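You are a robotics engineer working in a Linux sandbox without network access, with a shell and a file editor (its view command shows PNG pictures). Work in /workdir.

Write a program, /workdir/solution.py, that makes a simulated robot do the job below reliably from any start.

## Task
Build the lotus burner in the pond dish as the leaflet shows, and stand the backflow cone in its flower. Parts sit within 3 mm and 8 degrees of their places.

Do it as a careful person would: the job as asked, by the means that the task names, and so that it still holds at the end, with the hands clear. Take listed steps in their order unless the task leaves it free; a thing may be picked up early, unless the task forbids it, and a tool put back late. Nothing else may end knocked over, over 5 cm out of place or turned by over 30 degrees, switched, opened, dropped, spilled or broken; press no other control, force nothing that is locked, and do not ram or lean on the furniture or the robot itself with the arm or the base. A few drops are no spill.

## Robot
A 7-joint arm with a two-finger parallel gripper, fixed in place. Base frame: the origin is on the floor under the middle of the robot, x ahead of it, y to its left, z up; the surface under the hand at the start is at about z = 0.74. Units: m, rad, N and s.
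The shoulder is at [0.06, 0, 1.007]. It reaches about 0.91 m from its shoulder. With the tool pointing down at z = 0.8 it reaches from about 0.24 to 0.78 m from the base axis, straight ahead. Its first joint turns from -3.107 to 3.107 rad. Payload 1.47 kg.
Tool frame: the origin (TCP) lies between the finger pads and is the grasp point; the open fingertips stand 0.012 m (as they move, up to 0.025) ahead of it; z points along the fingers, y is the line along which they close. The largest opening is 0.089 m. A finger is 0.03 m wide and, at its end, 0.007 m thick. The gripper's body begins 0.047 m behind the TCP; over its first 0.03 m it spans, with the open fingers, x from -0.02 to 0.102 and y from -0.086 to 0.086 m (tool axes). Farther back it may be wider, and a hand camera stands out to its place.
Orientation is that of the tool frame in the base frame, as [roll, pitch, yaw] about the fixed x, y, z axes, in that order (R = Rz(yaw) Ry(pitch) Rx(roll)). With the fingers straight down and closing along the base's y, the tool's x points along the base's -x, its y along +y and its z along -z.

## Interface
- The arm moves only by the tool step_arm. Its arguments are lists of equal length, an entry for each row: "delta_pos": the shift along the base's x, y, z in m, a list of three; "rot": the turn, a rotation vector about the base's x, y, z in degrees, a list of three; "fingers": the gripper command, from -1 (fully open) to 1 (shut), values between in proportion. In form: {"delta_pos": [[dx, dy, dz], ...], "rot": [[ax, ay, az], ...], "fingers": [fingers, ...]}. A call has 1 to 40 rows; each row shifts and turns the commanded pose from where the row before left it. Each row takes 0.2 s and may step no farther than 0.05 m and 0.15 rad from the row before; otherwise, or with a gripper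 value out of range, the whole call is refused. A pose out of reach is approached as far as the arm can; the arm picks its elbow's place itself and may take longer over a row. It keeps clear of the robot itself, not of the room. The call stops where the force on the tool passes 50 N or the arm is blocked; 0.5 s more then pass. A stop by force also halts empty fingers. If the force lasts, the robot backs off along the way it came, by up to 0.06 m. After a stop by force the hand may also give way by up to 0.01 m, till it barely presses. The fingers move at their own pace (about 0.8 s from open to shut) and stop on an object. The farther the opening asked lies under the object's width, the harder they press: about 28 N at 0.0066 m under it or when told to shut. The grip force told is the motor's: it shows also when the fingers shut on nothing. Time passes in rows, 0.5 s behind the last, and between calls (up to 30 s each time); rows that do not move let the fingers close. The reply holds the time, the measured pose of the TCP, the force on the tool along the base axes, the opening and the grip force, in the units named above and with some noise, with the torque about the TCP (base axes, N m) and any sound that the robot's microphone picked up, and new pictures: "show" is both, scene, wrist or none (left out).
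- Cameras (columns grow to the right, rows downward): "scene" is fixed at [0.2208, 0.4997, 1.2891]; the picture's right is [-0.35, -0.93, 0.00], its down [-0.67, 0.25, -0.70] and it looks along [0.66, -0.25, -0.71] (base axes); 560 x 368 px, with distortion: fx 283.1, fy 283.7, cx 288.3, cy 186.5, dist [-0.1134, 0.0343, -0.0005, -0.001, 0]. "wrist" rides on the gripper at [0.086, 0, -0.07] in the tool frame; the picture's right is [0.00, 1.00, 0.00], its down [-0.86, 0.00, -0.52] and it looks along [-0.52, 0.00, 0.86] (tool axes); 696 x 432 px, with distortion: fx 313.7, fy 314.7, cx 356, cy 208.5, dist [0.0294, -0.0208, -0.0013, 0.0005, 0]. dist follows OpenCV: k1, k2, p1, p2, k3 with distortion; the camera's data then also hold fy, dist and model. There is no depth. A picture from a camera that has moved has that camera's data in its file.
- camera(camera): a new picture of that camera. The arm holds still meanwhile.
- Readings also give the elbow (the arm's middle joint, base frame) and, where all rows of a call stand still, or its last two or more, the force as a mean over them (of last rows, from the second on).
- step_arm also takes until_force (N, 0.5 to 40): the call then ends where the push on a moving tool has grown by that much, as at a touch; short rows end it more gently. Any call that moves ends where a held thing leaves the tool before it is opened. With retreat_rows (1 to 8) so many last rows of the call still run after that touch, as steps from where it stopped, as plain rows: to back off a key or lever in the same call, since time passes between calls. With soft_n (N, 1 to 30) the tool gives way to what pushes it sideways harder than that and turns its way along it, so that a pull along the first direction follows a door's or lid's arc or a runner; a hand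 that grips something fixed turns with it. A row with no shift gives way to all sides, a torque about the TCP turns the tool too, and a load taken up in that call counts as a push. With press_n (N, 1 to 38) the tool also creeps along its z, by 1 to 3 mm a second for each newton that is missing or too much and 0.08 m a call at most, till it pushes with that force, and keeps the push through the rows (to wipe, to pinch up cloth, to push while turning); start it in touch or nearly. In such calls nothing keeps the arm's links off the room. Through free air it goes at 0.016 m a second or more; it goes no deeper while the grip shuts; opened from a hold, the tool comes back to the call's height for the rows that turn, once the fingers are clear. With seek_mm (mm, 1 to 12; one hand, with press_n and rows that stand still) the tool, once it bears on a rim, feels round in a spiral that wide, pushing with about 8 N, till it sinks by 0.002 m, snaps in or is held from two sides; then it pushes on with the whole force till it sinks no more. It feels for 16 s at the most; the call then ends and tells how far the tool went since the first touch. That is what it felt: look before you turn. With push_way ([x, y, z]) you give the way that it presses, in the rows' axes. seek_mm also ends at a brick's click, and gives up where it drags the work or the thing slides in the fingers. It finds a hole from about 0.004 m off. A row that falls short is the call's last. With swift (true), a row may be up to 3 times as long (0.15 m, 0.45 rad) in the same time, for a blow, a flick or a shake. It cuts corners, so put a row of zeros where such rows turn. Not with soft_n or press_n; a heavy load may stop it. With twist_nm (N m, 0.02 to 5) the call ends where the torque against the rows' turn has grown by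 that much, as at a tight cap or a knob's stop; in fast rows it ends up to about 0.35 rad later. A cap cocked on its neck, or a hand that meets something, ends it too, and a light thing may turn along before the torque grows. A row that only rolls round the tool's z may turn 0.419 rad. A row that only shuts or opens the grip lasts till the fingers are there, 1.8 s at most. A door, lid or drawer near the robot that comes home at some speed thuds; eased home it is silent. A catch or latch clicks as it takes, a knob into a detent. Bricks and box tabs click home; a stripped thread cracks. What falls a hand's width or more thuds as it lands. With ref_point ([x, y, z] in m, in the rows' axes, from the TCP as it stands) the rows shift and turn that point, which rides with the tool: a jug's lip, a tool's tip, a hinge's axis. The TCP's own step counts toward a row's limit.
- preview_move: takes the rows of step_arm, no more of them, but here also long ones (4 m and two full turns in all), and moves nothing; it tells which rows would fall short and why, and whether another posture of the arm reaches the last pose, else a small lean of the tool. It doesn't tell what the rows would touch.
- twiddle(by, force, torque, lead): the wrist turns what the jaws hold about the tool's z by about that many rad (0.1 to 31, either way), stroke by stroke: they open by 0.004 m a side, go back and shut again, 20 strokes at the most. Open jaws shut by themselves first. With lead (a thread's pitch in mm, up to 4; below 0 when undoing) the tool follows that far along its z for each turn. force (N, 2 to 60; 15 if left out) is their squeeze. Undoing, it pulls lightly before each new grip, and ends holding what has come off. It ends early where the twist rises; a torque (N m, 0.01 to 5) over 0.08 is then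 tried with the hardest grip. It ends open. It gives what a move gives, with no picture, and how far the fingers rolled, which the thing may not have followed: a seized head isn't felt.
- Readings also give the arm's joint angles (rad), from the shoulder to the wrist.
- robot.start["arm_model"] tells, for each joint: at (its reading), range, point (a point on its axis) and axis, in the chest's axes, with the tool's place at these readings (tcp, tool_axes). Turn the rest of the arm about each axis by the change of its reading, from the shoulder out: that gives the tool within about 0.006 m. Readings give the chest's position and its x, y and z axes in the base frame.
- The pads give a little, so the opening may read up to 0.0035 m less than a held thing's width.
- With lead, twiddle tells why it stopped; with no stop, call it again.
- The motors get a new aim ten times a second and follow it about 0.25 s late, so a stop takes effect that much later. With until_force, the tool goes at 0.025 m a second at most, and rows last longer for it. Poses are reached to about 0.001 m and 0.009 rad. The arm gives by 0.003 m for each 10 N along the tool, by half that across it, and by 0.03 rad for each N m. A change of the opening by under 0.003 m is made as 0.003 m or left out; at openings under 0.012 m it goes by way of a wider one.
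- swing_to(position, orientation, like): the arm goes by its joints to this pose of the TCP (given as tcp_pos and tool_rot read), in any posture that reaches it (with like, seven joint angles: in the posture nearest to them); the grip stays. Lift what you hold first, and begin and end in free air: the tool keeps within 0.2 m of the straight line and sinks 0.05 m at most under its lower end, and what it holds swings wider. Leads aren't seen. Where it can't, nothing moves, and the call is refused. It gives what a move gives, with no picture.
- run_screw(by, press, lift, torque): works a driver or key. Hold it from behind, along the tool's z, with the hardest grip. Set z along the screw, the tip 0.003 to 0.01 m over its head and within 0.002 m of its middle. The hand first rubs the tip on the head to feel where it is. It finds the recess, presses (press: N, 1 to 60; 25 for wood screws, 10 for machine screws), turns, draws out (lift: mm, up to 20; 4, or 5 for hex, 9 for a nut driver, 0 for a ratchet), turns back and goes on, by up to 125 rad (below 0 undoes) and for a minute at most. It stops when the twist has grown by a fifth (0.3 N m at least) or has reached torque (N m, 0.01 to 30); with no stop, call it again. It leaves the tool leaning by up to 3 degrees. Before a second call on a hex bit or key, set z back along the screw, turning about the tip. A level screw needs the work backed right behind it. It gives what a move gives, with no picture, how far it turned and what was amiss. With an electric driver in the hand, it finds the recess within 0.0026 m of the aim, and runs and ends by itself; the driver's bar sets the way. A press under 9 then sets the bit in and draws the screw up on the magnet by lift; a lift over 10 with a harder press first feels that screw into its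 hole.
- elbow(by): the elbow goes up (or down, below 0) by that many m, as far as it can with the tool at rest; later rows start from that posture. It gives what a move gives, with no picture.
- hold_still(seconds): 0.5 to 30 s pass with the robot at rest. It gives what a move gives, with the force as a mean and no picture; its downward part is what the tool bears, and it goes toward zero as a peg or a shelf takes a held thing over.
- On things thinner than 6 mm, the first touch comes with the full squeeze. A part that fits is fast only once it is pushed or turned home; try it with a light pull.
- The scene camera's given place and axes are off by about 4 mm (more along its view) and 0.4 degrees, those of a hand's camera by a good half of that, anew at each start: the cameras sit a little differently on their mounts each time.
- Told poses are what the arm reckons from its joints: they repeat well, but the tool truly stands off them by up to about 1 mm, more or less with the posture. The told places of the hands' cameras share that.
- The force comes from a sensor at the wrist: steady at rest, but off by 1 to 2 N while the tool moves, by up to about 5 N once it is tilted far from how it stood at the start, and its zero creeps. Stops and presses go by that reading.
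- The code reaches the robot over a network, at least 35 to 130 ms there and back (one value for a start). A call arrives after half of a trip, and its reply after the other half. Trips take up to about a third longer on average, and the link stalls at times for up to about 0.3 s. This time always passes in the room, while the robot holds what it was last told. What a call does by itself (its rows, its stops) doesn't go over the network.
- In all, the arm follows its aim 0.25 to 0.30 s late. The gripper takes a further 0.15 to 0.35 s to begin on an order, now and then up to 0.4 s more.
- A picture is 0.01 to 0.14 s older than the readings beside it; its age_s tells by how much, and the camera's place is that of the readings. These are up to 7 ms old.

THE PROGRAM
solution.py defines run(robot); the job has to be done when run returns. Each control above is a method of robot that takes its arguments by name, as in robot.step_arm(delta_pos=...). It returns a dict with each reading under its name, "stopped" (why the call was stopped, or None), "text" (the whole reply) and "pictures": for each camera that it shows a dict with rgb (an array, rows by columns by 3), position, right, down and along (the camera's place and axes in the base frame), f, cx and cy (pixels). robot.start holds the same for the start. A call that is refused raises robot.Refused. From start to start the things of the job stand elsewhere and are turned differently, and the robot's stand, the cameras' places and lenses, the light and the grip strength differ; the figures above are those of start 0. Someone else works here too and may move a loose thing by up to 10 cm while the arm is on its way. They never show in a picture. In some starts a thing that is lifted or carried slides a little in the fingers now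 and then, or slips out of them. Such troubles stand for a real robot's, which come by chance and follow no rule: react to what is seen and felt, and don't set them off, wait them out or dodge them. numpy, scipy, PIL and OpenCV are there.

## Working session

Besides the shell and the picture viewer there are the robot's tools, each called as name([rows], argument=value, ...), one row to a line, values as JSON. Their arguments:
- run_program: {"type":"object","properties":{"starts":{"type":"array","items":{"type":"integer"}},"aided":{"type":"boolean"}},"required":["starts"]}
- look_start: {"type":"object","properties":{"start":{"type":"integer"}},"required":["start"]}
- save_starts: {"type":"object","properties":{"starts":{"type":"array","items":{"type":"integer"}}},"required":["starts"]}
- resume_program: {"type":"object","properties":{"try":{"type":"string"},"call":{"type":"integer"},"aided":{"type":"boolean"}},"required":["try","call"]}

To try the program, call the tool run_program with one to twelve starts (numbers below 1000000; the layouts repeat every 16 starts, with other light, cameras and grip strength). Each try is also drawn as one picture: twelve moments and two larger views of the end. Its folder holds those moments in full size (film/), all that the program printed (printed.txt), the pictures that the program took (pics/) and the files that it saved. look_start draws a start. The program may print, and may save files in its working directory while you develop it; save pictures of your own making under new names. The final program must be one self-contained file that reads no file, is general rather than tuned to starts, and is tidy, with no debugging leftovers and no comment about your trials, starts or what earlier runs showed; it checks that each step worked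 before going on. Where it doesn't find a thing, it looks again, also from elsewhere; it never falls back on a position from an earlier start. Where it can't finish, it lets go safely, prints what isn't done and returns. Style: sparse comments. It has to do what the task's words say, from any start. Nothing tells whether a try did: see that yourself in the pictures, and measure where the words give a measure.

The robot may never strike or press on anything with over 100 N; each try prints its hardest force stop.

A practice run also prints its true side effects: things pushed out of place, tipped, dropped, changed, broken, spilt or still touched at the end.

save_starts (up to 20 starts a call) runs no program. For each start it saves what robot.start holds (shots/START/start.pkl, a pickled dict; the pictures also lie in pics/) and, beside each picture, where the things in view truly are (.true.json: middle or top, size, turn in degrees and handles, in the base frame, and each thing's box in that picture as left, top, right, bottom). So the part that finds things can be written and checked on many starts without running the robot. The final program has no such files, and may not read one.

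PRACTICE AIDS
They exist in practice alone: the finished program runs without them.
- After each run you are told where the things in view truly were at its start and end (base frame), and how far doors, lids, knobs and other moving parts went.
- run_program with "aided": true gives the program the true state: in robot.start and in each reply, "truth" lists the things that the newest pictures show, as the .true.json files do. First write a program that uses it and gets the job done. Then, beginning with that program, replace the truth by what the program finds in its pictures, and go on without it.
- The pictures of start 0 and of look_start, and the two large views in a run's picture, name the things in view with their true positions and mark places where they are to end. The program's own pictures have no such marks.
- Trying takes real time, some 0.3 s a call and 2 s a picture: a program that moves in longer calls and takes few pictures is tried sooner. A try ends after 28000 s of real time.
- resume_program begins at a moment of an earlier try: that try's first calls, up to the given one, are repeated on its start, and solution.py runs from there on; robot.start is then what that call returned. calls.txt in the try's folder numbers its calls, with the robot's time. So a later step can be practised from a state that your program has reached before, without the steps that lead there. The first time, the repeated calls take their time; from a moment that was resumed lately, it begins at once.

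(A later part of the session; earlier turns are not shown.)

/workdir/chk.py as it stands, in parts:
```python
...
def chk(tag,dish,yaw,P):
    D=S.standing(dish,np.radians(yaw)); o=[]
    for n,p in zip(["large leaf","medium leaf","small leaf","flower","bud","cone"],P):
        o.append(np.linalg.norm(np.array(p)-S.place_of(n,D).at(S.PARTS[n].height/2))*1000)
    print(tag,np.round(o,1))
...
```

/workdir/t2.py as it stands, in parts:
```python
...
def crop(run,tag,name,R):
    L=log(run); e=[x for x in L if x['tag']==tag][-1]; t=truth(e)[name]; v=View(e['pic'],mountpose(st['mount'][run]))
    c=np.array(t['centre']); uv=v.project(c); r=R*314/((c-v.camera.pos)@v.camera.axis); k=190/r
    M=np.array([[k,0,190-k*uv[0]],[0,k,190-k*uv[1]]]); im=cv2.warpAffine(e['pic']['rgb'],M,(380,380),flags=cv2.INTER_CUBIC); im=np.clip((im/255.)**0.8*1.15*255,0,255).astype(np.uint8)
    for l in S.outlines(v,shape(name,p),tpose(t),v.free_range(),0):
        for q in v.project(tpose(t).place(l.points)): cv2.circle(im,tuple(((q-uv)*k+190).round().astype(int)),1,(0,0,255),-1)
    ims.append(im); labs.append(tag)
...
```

View /workdir/runs/023_start142/film.png

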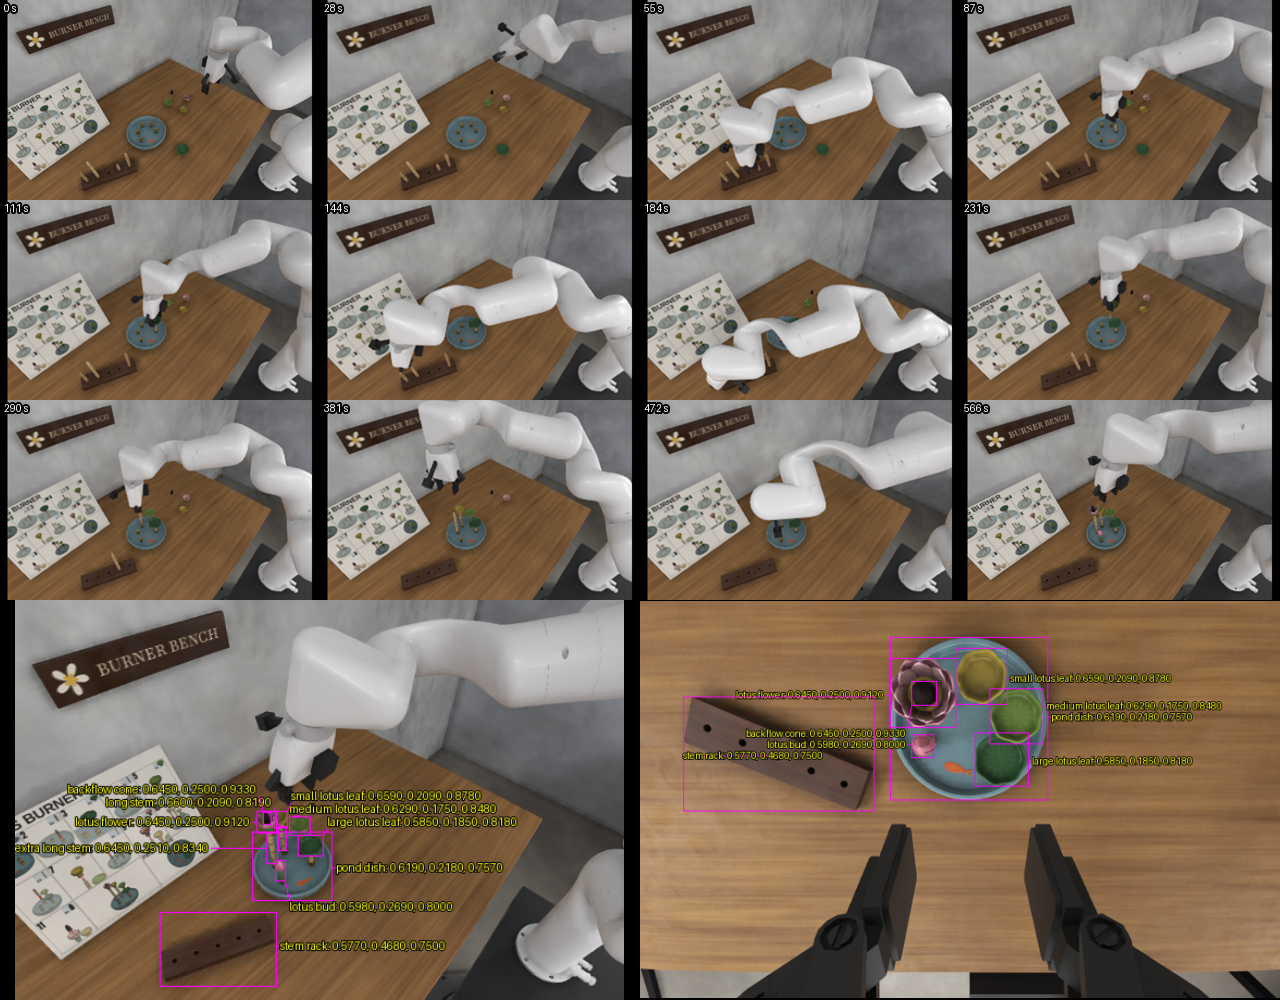

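View /workdir/runs/023_start148/film.png

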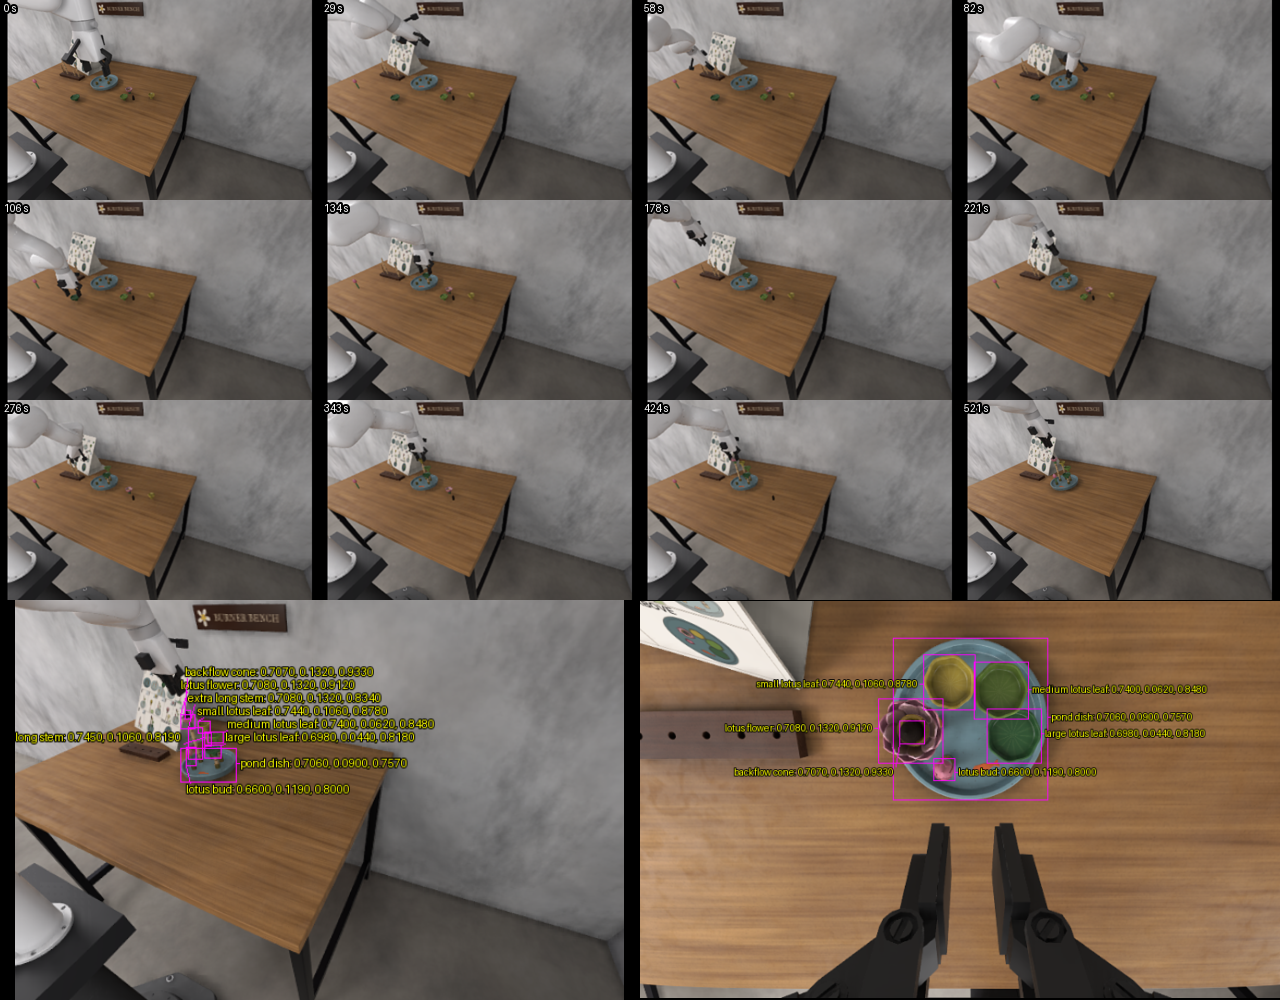

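View /workdir/runs/023_start146/film.png

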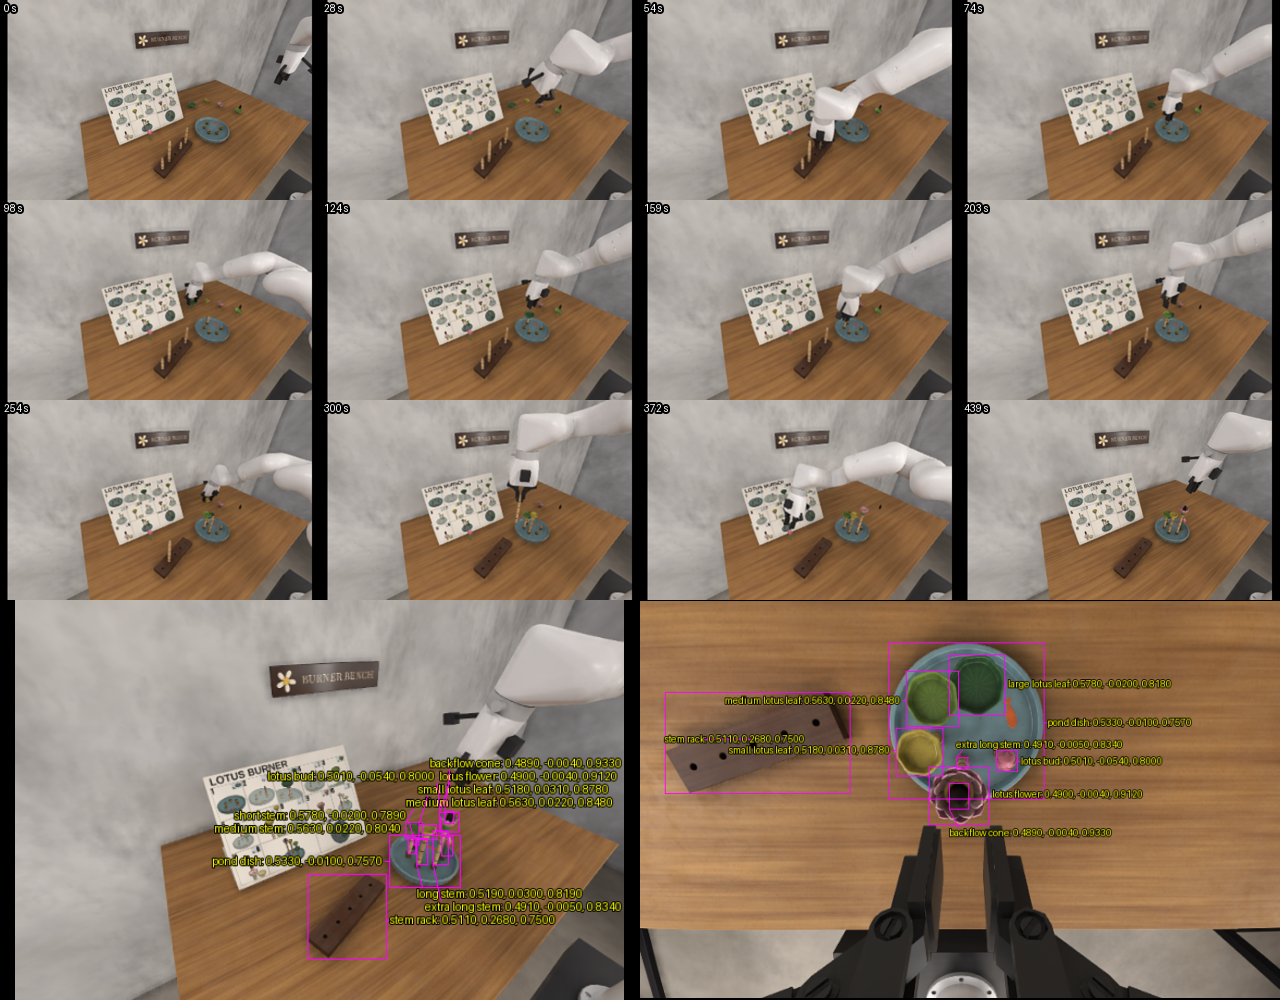

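run_program(starts=[154,155,156,157,158,159,160,161,162,163,164,165])

```text
start 154: the program ran to its end; ended at 451 s after 263 calls; force stops 0; side effects: none; picture: runs/024_start154/film.png
truly, at the start (base frame, m): pond dish middle [0.638, 0.128, 0.757], turned -122.0 degrees; short stem middle [0.625, 0.351, 0.775], turned -86.0 degrees; large lotus leaf middle [0.829, -0.134, 0.754], turned 39.0 degrees; medium stem middle [0.615, 0.486, 0.79], turned -86.0 degrees; medium lotus leaf middle [0.558, -0.221, 0.754], turned 23.0 degrees; long stem middle [0.628, 0.307, 0.805], turned -86.0 degrees; small lotus leaf middle [0.634, -0.219, 0.754], turned -66.0 degrees; extra long stem middle [0.618, 0.441, 0.82], turned -86.0 degrees; lotus flower middle [0.553, -0.295, 0.758], turned 166.0 degrees; lotus bud middle [0.44, 0.417, 0.78], turned 50.0 degrees; backflow cone middle [0.457, 0.029, 0.757], turned -99.0 degrees
truly, at the end (base frame, m): pond dish middle [0.638, 0.128, 0.757], turned -122.0 degrees; large lotus leaf middle [0.592, 0.122, 0.818], turned 92.0 degrees; medium stem middle [0.621, 0.088, 0.804], turned 62.0 degrees; medium lotus leaf middle [0.621, 0.088, 0.848], turned 85.0 degrees; long stem middle [0.665, 0.096, 0.819], turned -105.0 degrees; small lotus leaf middle [0.665, 0.096, 0.878], turned -41.0 degrees; extra long stem middle [0.678, 0.138, 0.834], turned -48.0 degrees; lotus flower middle [0.678, 0.138, 0.912], turned -151.0 degrees; lotus bud middle [0.652, 0.181, 0.8], turned 124.0 degrees; backflow cone middle [0.678, 0.138, 0.933], turned -76.0 degrees; stem rack middle [0.622, 0.396, 0.75], turned -86.0 degrees
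The lotus burner is built and the cone stands in its flower.

start 155: the program ran to its end; ended at 553 s after 310 calls; force stops 0; side effects: none; picture: runs/024_start155/film.png
truly, at the start (base frame, m): pond dish middle [0.665, 0.131, 0.757], turned -95.0 degrees; short stem middle [0.501, 0.391, 0.775], turned -119.0 degrees; large lotus leaf middle [0.879, -0.024, 0.754], turned -143.0 degrees; medium stem middle [0.567, 0.508, 0.79], turned -119.0 degrees; medium lotus leaf middle [0.67, -0.082, 0.754], turned -8.0 degrees; long stem middle [0.479, 0.351, 0.805], turned -119.0 degrees; small lotus leaf middle [0.627, -0.267, 0.754], turned -146.0 degrees; extra long stem middle [0.545, 0.469, 0.82], turned -119.0 degrees; lotus flower middle [0.657, -0.014, 0.758], turned -83.0 degrees; lotus bud middle [0.713, 0.348, 0.78], turned -83.0 degrees; backflow cone middle [0.569, -0.116, 0.757], turned 69.0 degrees; stem rack middle [0.523, 0.43, 0.75], turned -119.0 degrees
truly, at the end (base frame, m): pond dish middle [0.665, 0.131, 0.757], turned -95.0 degrees; large lotus leaf middle [0.626, 0.105, 0.818], turned 19.0 degrees; medium stem middle [0.668, 0.088, 0.804], turned 174.0 degrees; medium lotus leaf middle [0.669, 0.088, 0.848], turned 53.0 degrees; long stem middle [0.704, 0.115, 0.819], turned -119.0 degrees; small lotus leaf middle [0.704, 0.115, 0.878], turned -110.0 degrees; extra long stem middle [0.697, 0.159, 0.834], turned -75.0 degrees; lotus flower middle [0.697, 0.158, 0.912], turned -127.0 degrees; lotus bud middle [0.654, 0.185, 0.8], turned -95.0 degrees; backflow cone middle [0.697, 0.158, 0.933], turned 96.0 degrees; stem rack middle [0.523, 0.43, 0.75], turned -119.0 degrees
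The lotus burner is built and the cone stands in its flower.

start 156: the program ran to its end; ended at 501 s after 296 calls; force stops 0; side effects: none; picture: runs/024_start156/film.png
truly, at the start (base frame, m): pond dish middle [0.601, 0.122, 0.757], turned 133.0 degrees; short stem middle [0.615, 0.351, 0.775], turned -91.0 degrees; large lotus leaf middle [0.715, -0.121, 0.754], turned 100.0 degrees; medium stem middle [0.617, 0.486, 0.79], turned -91.0 degrees; medium lotus leaf middle [0.497, -0.109, 0.754], turned -84.0 degrees; long stem middle [0.614, 0.306, 0.805], turned -91.0 degrees; small lotus leaf middle [0.787, 0.097, 0.754], turned -166.0 degrees; extra long stem middle [0.616, 0.441, 0.82], turned -91.0 degrees; lotus flower middle [0.617, -0.144, 0.758], turned -159.0 degrees; lotus bud middle [0.703, 0.304, 0.78], turned -79.0 degrees; backflow cone middle [0.717, -0.182, 0.757], turned -19.0 degrees
truly, at the end (base frame, m): pond dish middle [0.601, 0.122, 0.757], turned 133.0 degrees; short stem middle [0.607, 0.169, 0.789], turned -136.0 degrees; large lotus leaf middle [0.607, 0.169, 0.818], turned 121.0 degrees; medium stem middle [0.566, 0.149, 0.804], turned -100.0 degrees; medium lotus leaf middle [0.566, 0.149, 0.848], turned -54.0 degrees; long stem middle [0.563, 0.105, 0.819], turned -48.0 degrees; small lotus leaf middle [0.563, 0.105, 0.878], turned -147.0 degrees; extra long stem middle [0.6, 0.081, 0.834], turned -166.0 degrees; lotus flower middle [0.6, 0.081, 0.912], turned -136.0 degrees; lotus bud middle [0.648, 0.095, 0.8], turned 70.0 degrees; backflow cone middle [0.6, 0.08, 0.933], turned 4.0 degrees; stem rack middle [0.616, 0.396, 0.75], turned -91.0 degrees
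The lotus burner is built and the cone stands in its flower.

start 157: the program ran to its end; ended at 473 s after 280 calls; force stops 0; side effects: none; picture: runs/024_start157/film.png
truly, at the start (base frame, m): pond dish middle [0.628, 0.215, 0.757], turned -84.0 degrees; short stem middle [0.532, 0.467, 0.775], turned -97.0 degrees; large lotus leaf middle [0.459, 0.013, 0.754], turned 91.0 degrees; medium stem middle [0.548, 0.601, 0.79], turned -97.0 degrees; medium lotus leaf middle [0.643, -0.083, 0.754], turned 99.0 degrees; long stem middle [0.527, 0.423, 0.805], turned -97.0 degrees; small lotus leaf middle [0.756, -0.066, 0.754], turned 79.0 degrees; extra long stem middle [0.543, 0.557, 0.82], turned -97.0 degrees; lotus flower middle [0.543, 0.001, 0.758], turned -107.0 degrees; lotus bud middle [0.46, 0.282, 0.78], turned 85.0 degrees; backflow cone middle [0.573, -0.058, 0.757], turned -12.0 degrees
truly, at the end (base frame, m): pond dish middle [0.628, 0.215, 0.757], turned -84.0 degrees; short stem middle [0.596, 0.181, 0.789], turned -137.0 degrees; large lotus leaf middle [0.596, 0.181, 0.818], turned 108.0 degrees; medium lotus leaf middle [0.641, 0.173, 0.848], turned 124.0 degrees; long stem middle [0.67, 0.206, 0.819], turned 15.0 degrees; small lotus leaf middle [0.669, 0.205, 0.878], turned 103.0 degrees; extra long stem middle [0.654, 0.248, 0.834], turned -49.0 degrees; lotus flower middle [0.654, 0.247, 0.912], turned -84.0 degrees; lotus bud middle [0.607, 0.265, 0.8], turned -149.0 degrees; backflow cone middle [0.654, 0.247, 0.933], turned 17.0 degrees; stem rack middle [0.538, 0.512, 0.75], turned -97.0 degrees
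The lotus burner is built and the cone stands in its flower.

start 158: the program ran to its end; ended at 538 s after 318 calls; force stops 0; side effects: none; picture: runs/024_start158/film.png
truly, at the start (base frame, m): pond dish middle [0.619, 0.218, 0.757], turned -85.0 degrees; short stem middle [0.559, 0.427, 0.775], turned -114.0 degrees; large lotus leaf middle [0.424, 0.173, 0.754], turned -45.0 degrees; medium stem middle [0.613, 0.55, 0.79], turned -114.0 degrees; medium lotus leaf middle [0.675, -0.003, 0.754], turned 5.0 degrees; long stem middle [0.54, 0.385, 0.805], turned -114.0 degrees; small lotus leaf middle [0.578, -0.021, 0.754], turned 103.0 degrees; extra long stem middle [0.595, 0.509, 0.82], turned -114.0 degrees; lotus flower middle [0.62, -0.101, 0.758], turned 37.0 degrees; lotus bud middle [0.563, 0.636, 0.78], turned -177.0 degrees; backflow cone middle [0.726, -0.091, 0.757], turned -72.0 degrees; stem rack middle [0.577, 0.468, 0.75], turned -114.0 degrees
truly, at the end (base frame, m): pond dish middle [0.619, 0.218, 0.757], turned -85.0 degrees; large lotus leaf middle [0.585, 0.185, 0.818], turned -54.0 degrees; medium stem middle [0.629, 0.176, 0.804], turned 24.0 degrees; medium lotus leaf middle [0.629, 0.176, 0.848], turned 22.0 degrees; long stem middle [0.66, 0.209, 0.819], turned 1.0 degrees; small lotus leaf middle [0.66, 0.209, 0.878], turned 125.0 degrees; extra long stem middle [0.645, 0.251, 0.834], turned -44.0 degrees; lotus flower middle [0.645, 0.25, 0.912], turned 68.0 degrees; lotus bud middle [0.598, 0.269, 0.8], turned 83.0 degrees; backflow cone middle [0.645, 0.25, 0.933], turned -41.0 degrees; stem rack middle [0.577, 0.468, 0.75], turned -114.0 degrees
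The lotus burner is built and the cone stands in its flower.

start 159: the program ran to its end; ended at 451 s after 266 calls; force stops 0; side effects: none; picture: runs/024_start159/film.png
truly, at the start (base frame, m): pond dish middle [0.585, 0.011, 0.757], turned 88.0 degrees; short stem middle [0.511, 0.209, 0.775], turned -89.0 degrees; large lotus leaf middle [0.416, -0.076, 0.754], turned -111.0 degrees; medium stem middle [0.507, 0.344, 0.79], turned -89.0 degrees; medium lotus leaf middle [0.733, -0.162, 0.754], turned 139.0 degrees; long stem middle [0.512, 0.164, 0.805], turned -89.0 degrees; small lotus leaf middle [0.747, -0.055, 0.754], turned -87.0 degrees; extra long stem middle [0.508, 0.299, 0.82], turned -89.0 degrees; lotus flower middle [0.41, -0.293, 0.758], turned 95.0 degrees; lotus bud middle [0.722, 0.095, 0.78], turned 147.0 degrees; backflow cone middle [0.653, -0.199, 0.757], turned 110.0 degrees
truly, at the end (base frame, m): pond dish middle [0.585, 0.011, 0.757], turned 88.0 degrees; short stem middle [0.622, 0.04, 0.789], turned -19.0 degrees; large lotus leaf middle [0.621, 0.04, 0.818], turned -95.0 degrees; medium stem middle [0.579, 0.054, 0.804], turned 165.0 degrees; medium lotus leaf middle [0.579, 0.054, 0.848], turned 159.0 degrees; long stem middle [0.545, 0.025, 0.819], turned -75.0 degrees; small lotus leaf middle [0.545, 0.025, 0.878], turned -79.0 degrees; extra long stem middle [0.555, -0.018, 0.834], turned 161.0 degrees; lotus flower middle [0.555, -0.018, 0.912], turned 133.0 degrees; lotus bud middle [0.599, -0.041, 0.8], turned -151.0 degrees; backflow cone middle [0.555, -0.018, 0.933], turned 127.0 degrees; stem rack middle [0.51, 0.254, 0.75], turned -89.0 degrees
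The lotus burner is built and the cone stands in its flower.

start 160: the program ran to its end; ended at 475 s after 268 calls; force stops 0; side effects: none; picture: runs/024_start160/film.png
truly, at the start (base frame, m): pond dish middle [0.53, 0.152, 0.757], turned 91.0 degrees; short stem middle [0.544, 0.402, 0.775], turned -54.0 degrees; large lotus leaf middle [0.402, -0.033, 0.754], turned 168.0 degrees; medium stem middle [0.464, 0.512, 0.79], turned -54.0 degrees; medium lotus leaf middle [0.716, -0.103, 0.754], turned -54.0 degrees; long stem middle [0.57, 0.366, 0.805], turned -54.0 degrees; small lotus leaf middle [0.765, -0.291, 0.754], turned 76.0 degrees; extra long stem middle [0.491, 0.475, 0.82], turned -54.0 degrees; lotus flower middle [0.65, -0.007, 0.758], turned 71.0 degrees; lotus bud middle [0.66, 0.245, 0.78], turned -69.0 degrees; backflow cone middle [0.469, -0.007, 0.757], turned -136.0 degrees; stem rack middle [0.517, 0.439, 0.75], turned -54.0 degrees
truly, at the end (base frame, m): pond dish middle [0.53, 0.152, 0.757], turned 91.0 degrees; short stem middle [0.566, 0.183, 0.789], turned -135.0 degrees; large lotus leaf middle [0.565, 0.183, 0.818], turned -167.0 degrees; medium stem middle [0.523, 0.195, 0.804], turned -53.0 degrees; medium lotus leaf middle [0.522, 0.195, 0.848], turned -23.0 degrees; long stem middle [0.49, 0.164, 0.819], turned -39.0 degrees; small lotus leaf middle [0.49, 0.163, 0.878], turned 121.0 degrees; extra long stem middle [0.502, 0.121, 0.834], turned -174.0 degrees; lotus flower middle [0.502, 0.121, 0.912], turned 89.0 degrees; lotus bud middle [0.548, 0.1, 0.8], turned -35.0 degrees; backflow cone middle [0.502, 0.121, 0.933], turned -120.0 degrees; stem rack middle [0.517, 0.439, 0.75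], turned -54.0 degrees
The lotus burner is built and the cone stands in its flower.

start 161: the program ran to its end; ended at 504 s after 303 calls; force stops 0; side effects: none; picture: runs/024_start161/film.png
truly, at the start (base frame, m): pond dish middle [0.588, 0.171, 0.757], turned -4.0 degrees; short stem middle [0.572, 0.454, 0.775], turned -109.0 degrees; large lotus leaf middle [0.673, -0.217, 0.754], turned 69.0 degrees; medium stem middle [0.616, 0.582, 0.79], turned -109.0 degrees; medium lotus leaf middle [0.398, 0.018, 0.754], turned -130.0 degrees; long stem middle [0.558, 0.412, 0.805], turned -109.0 degrees; small lotus leaf middle [0.543, -0.003, 0.754], turned 12.0 degrees; extra long stem middle [0.601, 0.539, 0.82], turned -109.0 degrees; lotus flower middle [0.563, -0.119, 0.758], turned -109.0 degrees; lotus bud middle [0.683, 0.43, 0.78], turned -139.0 degrees; backflow cone middle [0.763, -0.127, 0.757], turned 149.0 degrees
truly, at the end (base frame, m): pond dish middle [0.588, 0.171, 0.757], turned -4.0 degrees; short stem middle [0.616, 0.133, 0.789], turned 148.0 degrees; large lotus leaf middle [0.615, 0.133, 0.818], turned 101.0 degrees; medium stem middle [0.631, 0.175, 0.804], turned 131.0 degrees; medium lotus leaf middle [0.632, 0.175, 0.848], turned -115.0 degrees; long stem middle [0.604, 0.21, 0.819], turned 158.0 degrees; small lotus leaf middle [0.604, 0.21, 0.878], turned 33.0 degrees; extra long stem middle [0.56, 0.202, 0.834], turned -147.0 degrees; lotus flower middle [0.56, 0.201, 0.912], turned -74.0 degrees; lotus bud middle [0.535, 0.158, 0.8], turned -155.0 degrees; backflow cone middle [0.56, 0.201, 0.933], turned -178.0 degrees; stem rack middle [0.587, 0.497, 0.75], turned -109.0 degrees
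The lotus burner is built and the cone stands in its flower.

start 162: the program ran to its end; ended at 452 s after 262 calls; force stops 0; side effects: none; picture: runs/024_start162/film.png
truly, at the start (base frame, m): pond dish middle [0.533, -0.01, 0.757], turned 37.0 degrees; short stem middle [0.525, 0.226, 0.775], turned -72.0 degrees; large lotus leaf middle [0.776, -0.072, 0.754], turned -139.0 degrees; medium stem middle [0.482, 0.354, 0.79], turned -72.0 degrees; medium lotus leaf middle [0.544, -0.302, 0.754], turned 152.0 degrees; long stem middle [0.54, 0.183, 0.805], turned -72.0 degrees; small lotus leaf middle [0.761, -0.218, 0.754], turned 13.0 degrees; extra long stem middle [0.497, 0.311, 0.82], turned -72.0 degrees; lotus flower middle [0.662, -0.253, 0.758], turned -65.0 degrees; lotus bud middle [0.664, 0.32, 0.78], turned 115.0 degrees; backflow cone middle [0.569, -0.373, 0.757], turned -16.0 degrees; stem rack middle [0.511, 0.268, 0.75], turned -72.0 degrees
truly, at the end (base frame, m): pond dish middle [0.533, -0.01, 0.757], turned 37.0 degrees; short stem middle [0.578, -0.02, 0.789], turned -24.0 degrees; large lotus leaf middle [0.578, -0.021, 0.818], turned -136.0 degrees; medium stem middle [0.563, 0.022, 0.804], turned -34.0 degrees; medium lotus leaf middle [0.563, 0.022, 0.848], turned -174.0 degrees; long stem middle [0.519, 0.03, 0.819], turned -105.0 degrees; small lotus leaf middle [0.519, 0.03, 0.878], turned 33.0 degrees; extra long stem middle [0.491, -0.004, 0.834], turned 132.0 degrees; lotus flower middle [0.491, -0.004, 0.912], turned -43.0 degrees; lotus bud middle [0.501, -0.054, 0.8], turned 110.0 degrees; backflow cone middle [0.491, -0.003, 0.933], turned 23.0 degrees; stem rack middle [0.511,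 0.268, 0.75], turned -72.0 degrees
The lotus burner is built and the cone stands in its flower.

start 163: the program ran to its end; ended at 505 s after 294 calls; force stops 0; side effects: none; picture: runs/024_start163/film.png
truly, at the start (base frame, m): pond dish middle [0.589, 0.19, 0.757], turned -147.0 degrees; short stem middle [0.618, 0.423, 0.775], turned -92.0 degrees; large lotus leaf middle [0.522, 0.0, 0.754], turned -18.0 degrees; medium stem middle [0.623, 0.558, 0.79], turned -92.0 degrees; medium lotus leaf middle [0.583, -0.12, 0.754], turned 116.0 degrees; long stem middle [0.616, 0.378, 0.805], turned -92.0 degrees; small lotus leaf middle [0.7, -0.084, 0.754], turned -146.0 degrees; extra long stem middle [0.622, 0.513, 0.82], turned -92.0 degrees; lotus flower middle [0.609, -0.036, 0.758], turned 139.0 degrees; lotus bud middle [0.5, 0.446, 0.78], turned 61.0 degrees; backflow cone middle [0.462, -0.122, 0.757], turned 48.0 degrees
truly, at the end (base frame, m): pond dish middle [0.589, 0.19, 0.757], turned -147.0 degrees; short stem middle [0.544, 0.204, 0.789], turned -1.0 degrees; large lotus leaf middle [0.544, 0.205, 0.818], turned 4.0 degrees; medium stem middle [0.557, 0.161, 0.804], turned 15.0 degrees; medium lotus leaf middle [0.556, 0.16, 0.848], turned 146.0 degrees; long stem middle [0.6, 0.15, 0.819], turned -22.0 degrees; small lotus leaf middle [0.6, 0.15, 0.878], turned -123.0 degrees; extra long stem middle [0.63, 0.182, 0.834], turned -87.0 degrees; lotus flower middle [0.63, 0.182, 0.912], turned 160.0 degrees; lotus bud middle [0.624, 0.232, 0.8], turned -171.0 degrees; backflow cone middle [0.63, 0.182, 0.933], turned 83.0 degrees; stem rack middle [0.62, 0.468, 0.75], turned -92.0 degrees
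The lotus burner is built and the cone stands in its flower.

start 164: the program ran to its end; ended at 520 s after 293 calls; force stops 0; side effects: none; picture: runs/024_start164/film.png
truly, at the start (base frame, m): pond dish middle [0.706, 0.09, 0.757], turned -49.0 degrees; short stem middle [0.693, 0.381, 0.775], turned -90.0 degrees; large lotus leaf middle [0.48, 0.133, 0.754], turned 118.0 degrees; medium stem middle [0.692, 0.516, 0.79], turned -90.0 degrees; medium lotus leaf middle [0.605, -0.152, 0.754], turned -180.0 degrees; long stem middle [0.693, 0.336, 0.805], turned -90.0 degrees; small lotus leaf middle [0.683, -0.3, 0.754], turned 40.0 degrees; extra long stem middle [0.692, 0.471, 0.82], turned -90.0 degrees; lotus flower middle [0.675, -0.142, 0.758], turned 94.0 degrees; lotus bud middle [0.469, 0.525, 0.78], turned 145.0 degrees; backflow cone middle [0.627, -0.203, 0.757], turned -168.0 degrees
truly, at the end (base frame, m): pond dish middle [0.706, 0.09, 0.757], turned -49.0 degrees; short stem middle [0.699, 0.044, 0.789], turned 36.0 degrees; large lotus leaf middle [0.698, 0.044, 0.818], turned 104.0 degrees; medium stem middle [0.739, 0.062, 0.804], turned -109.0 degrees; medium lotus leaf middle [0.739, 0.062, 0.848], turned -144.0 degrees; long stem middle [0.745, 0.106, 0.819], turned 116.0 degrees; small lotus leaf middle [0.745, 0.106, 0.878], turned 75.0 degrees; extra long stem middle [0.708, 0.132, 0.834], turned -160.0 degrees; lotus flower middle [0.708, 0.132, 0.912], turned 118.0 degrees; lotus bud middle [0.66, 0.119, 0.8], turned 44.0 degrees; backflow cone middle [0.709, 0.132, 0.933], turned -137.0 degrees
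The lotus burner is built and the cone stands in its flower.

start 165: the program ran to its end; ended at 542 s after 298 calls; force stops 0; side effects: none; picture: runs/024_start165/film.png
truly, at the start (base frame, m): pond dish middle [0.492, 0.16, 0.757], turned 148.0 degrees; short stem middle [0.59, 0.39, 0.775], turned -91.0 degrees; large lotus leaf middle [0.6, -0.08, 0.754], turned -114.0 degrees; medium stem middle [0.593, 0.525, 0.79], turned -91.0 degrees; medium lotus leaf middle [0.711, -0.066, 0.754], turned 151.0 degrees; long stem middle [0.589, 0.345, 0.805], turned -91.0 degrees; small lotus leaf middle [0.725, -0.149, 0.754], turned -114.0 degrees; extra long stem middle [0.592, 0.48, 0.82], turned -91.0 degrees; lotus flower middle [0.487, -0.145, 0.758], turned 61.0 degrees; lotus bud middle [0.506, 0.47, 0.78], turned 61.0 degrees; backflow cone middle [0.715, 0.074, 0.757], turned 18.0 degrees
truly, at the end (base frame, m): pond dish middle [0.492, 0.16, 0.757], turned 148.0 degrees; large lotus leaf middle [0.485, 0.206, 0.818], turned -80.0 degrees; medium stem middle [0.452, 0.177, 0.804], turned -81.0 degrees; medium lotus leaf middle [0.452, 0.177, 0.848], turned 180.0 degrees; small lotus leaf middle [0.459, 0.133, 0.878], turned -83.0 degrees; extra long stem middle [0.502, 0.12, 0.834], turned -148.0 degrees; lotus flower middle [0.501, 0.12, 0.912], turned 94.0 degrees; lotus bud middle [0.545, 0.146, 0.8], turned 120.0 degrees; backflow cone middle [0.501, 0.119, 0.933], turned 26.0 degrees; stem rack middle [0.591, 0.435, 0.75], turned -91.0 degrees
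The lotus burner is built and the cone stands in its flower.
```

```bash
cd /workdir; python3 - <<'EOF'
from chk import chk
chk(154,(.638,.128),-122,[(.592,.122,.818),(.621,.088,.848),(.665,.096,.878),(.678,.138,.912),(.652,.181,.8),(.678,.138,.933)])
chk(155,(.665,.131),-95,[(.626,.105,.818),(.669,.088,.848),(.704,.115,.878),(.697,.158,.912),(.654,.185,.8),(.697,.158,.933)])
chk(156,(.601,.122),133,[(.607,.169,.818),(.566,.149,.848),(.563,.105,.878),(.6,.081,.912),(.648,.095,.8),(.6,.08,.933)])
chk(157,(.628,.215),-84,[(.596,.181,.818),(.641,.173,.848),(.669,.205,.878),(.654,.247,.912),(.607,.265,.8),(.654,.247,.933)])
chk(158,(.619,.218),-85,[(.585,.185,.818),(.629,.176,.848),(.66,.209,.878),(.645,.25,.912),(.598,.269,.8),(.645,.25,.933)])
chk(159,(.585,.011),88,[(.621,.04,.818),(.579,.054,.848),(.545,.025,.878),(.555,-.018,.912),(.599,-.041,.8),(.555,-.018,.933)])
chk(160,(.53,.152),91,[(.565,.183,.818),(.522,.195,.848),(.49,.163,.878),(.502,.121,.912),(.548,.1,.8),(.502,.121,.933)])
chk(161,(.588,.171),-4,[(.615,.133,.818),(.632,.175,.848),(.604,.21,.878),(.56,.201,.912),(.535,.158,.8),(.56,.201,.933)])
chk(162,(.533,-.01),37,[(.578,-.021,.818),(.563,.022,.848),(.519,.03,.878),(.491,-.004,.912),(.501,-.054,.8),(.491,-.003,.933)])
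chk(163,(.589,.19),-147,[(.544,.205,.818),(.556,.16,.848),(.6,.15,.878),(.63,.182,.912),(.624,.232,.8),(.63,.182,.933)])
chk(164,(.706,.09),-49,[(.698,.044,.818),(.739,.062,.848),(.745,.106,.878),(.708,.132,.912),(.66,.119,.8),(.709,.132,.933)])
chk(165,(.492,.16),148,[(.485,.206,.818),(.452,.177,.848),(.459,.133,.878),(.501,.12,.912),(.545,.146,.8),(.501,.119,.933)])
from PIL import Image
import glob
fs=sorted(glob.glob('runs/02[34]_start*/film.png'))
M=Image.new('RGB',(6*240,4*240))
for i,f in enumerate(fs):
    M.paste(Image.open(f).crop((850,610,1090,850)),(i%6*240,i//6*240))
M.save('tmp/ends_final.png')
EOF
cat runs/024_start*/printed.txt | sort | uniq -c; cmp solution.py runs/024_start165/solution.py && echo same; grep -n "#" solution.py; grep -il "thud\|slip\|left the" runs/02[34]_start*/calls.txt; head -5 runs/024_start165/calls.txt
```

```text
154 [0.8 0.6 0.5 0.6 0.7 0.5]
155 [1.  1.  0.7 0.7 1.  0.6]
156 [0.7 0.8 0.9 0.8 0.5 0.4]
157 [0.9 1.6 1.4 0.9 0.6 0.9]
158 [0.9 0.9 0.7 0.6 0.9 0.5]
159 [1.2 0.7 0.8 0.3 0.7 0. ]
160 [0.8 0.6 1.4 0.7 1.2 0.7]
161 [0.7 0.8 0.6 1.1 0.8 1. ]
162 [0.9 0.7 0.6 1.1 0.5 2. ]
163 [1.3 1.1 0.8 0.3 0.6 0. ]
164 [0.8 0.7 0.7 0.5 0.6 0.9]
165 [0.9 0.6 0.9 1.2 0.7 1.2]
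     12 The lotus burner is built and the cone stands in its flower.
same
19:# Geometry
116:# Pictures
118:# Ranges of hue, saturation and value in a picture balanced on the table's wood; some have a second set, for shade.
382:# The things of the job. Their measures are in mm, from the middle of the foot.
531:# The leaflet's steps in their order: each part, and the socket or the part that takes it.
579:# Finding things
759:            heading += np.pi  # Its ends are alike, and the nearer one is easier to hold.
815:# The arm
928:# Planning
1149:# The job
1174:    # Moving
1201:    # Looking
1343:    # Taking
1393:    # Setting down
1507:    # The steps
1 1.4 s step_arm
2 3.1 s swing_to
3 4.9 s swing_to
4 6.6 s swing_to
5 7.5 s step_arm
```

View /workdir/tmp/ends_final.png

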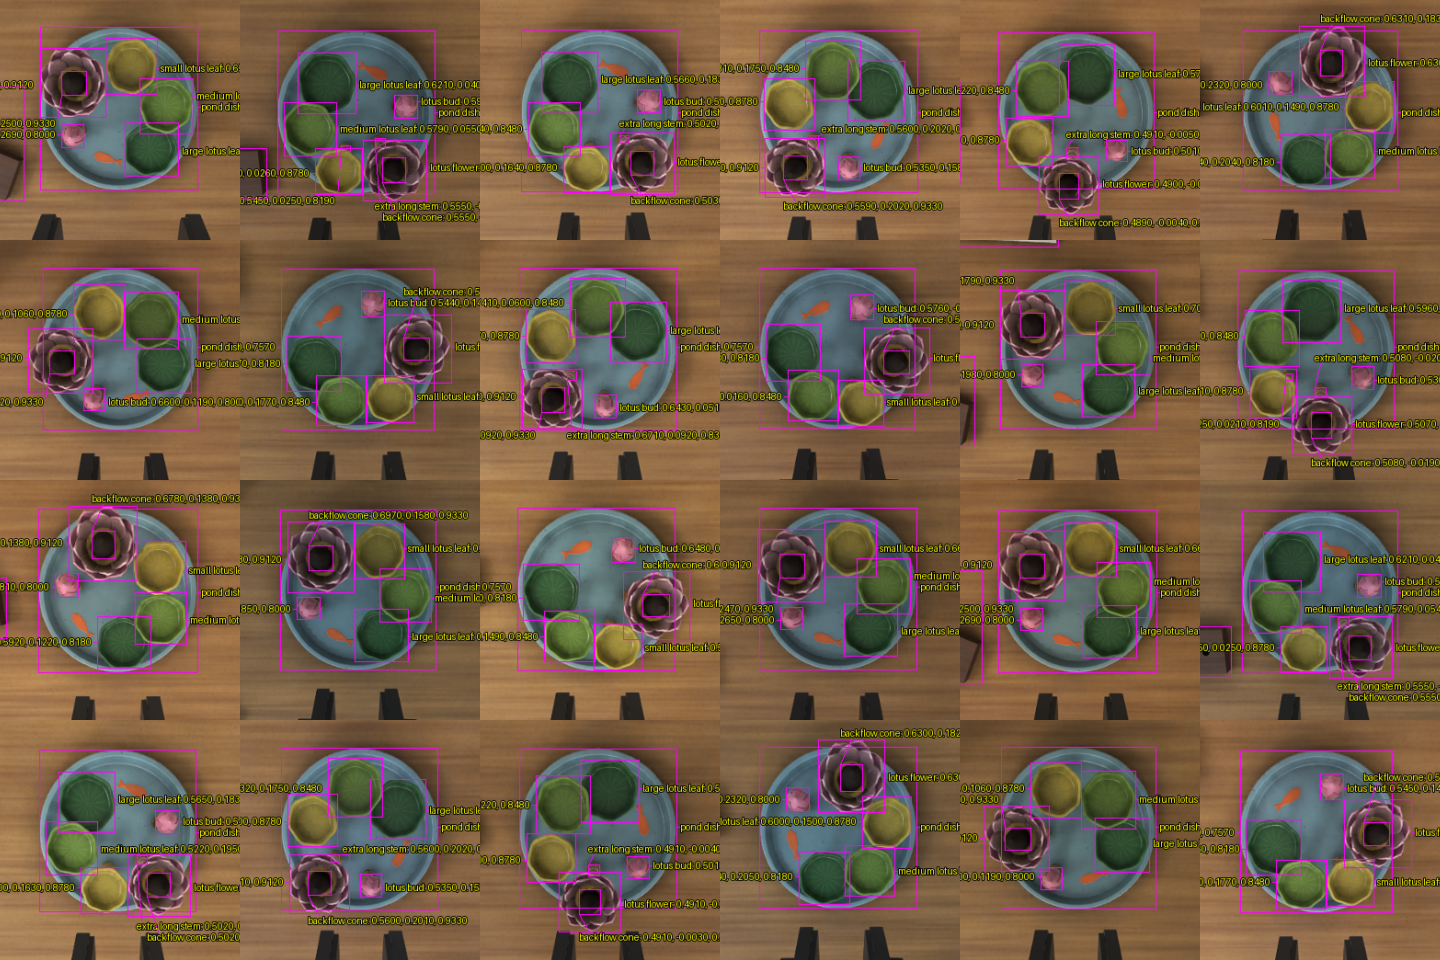

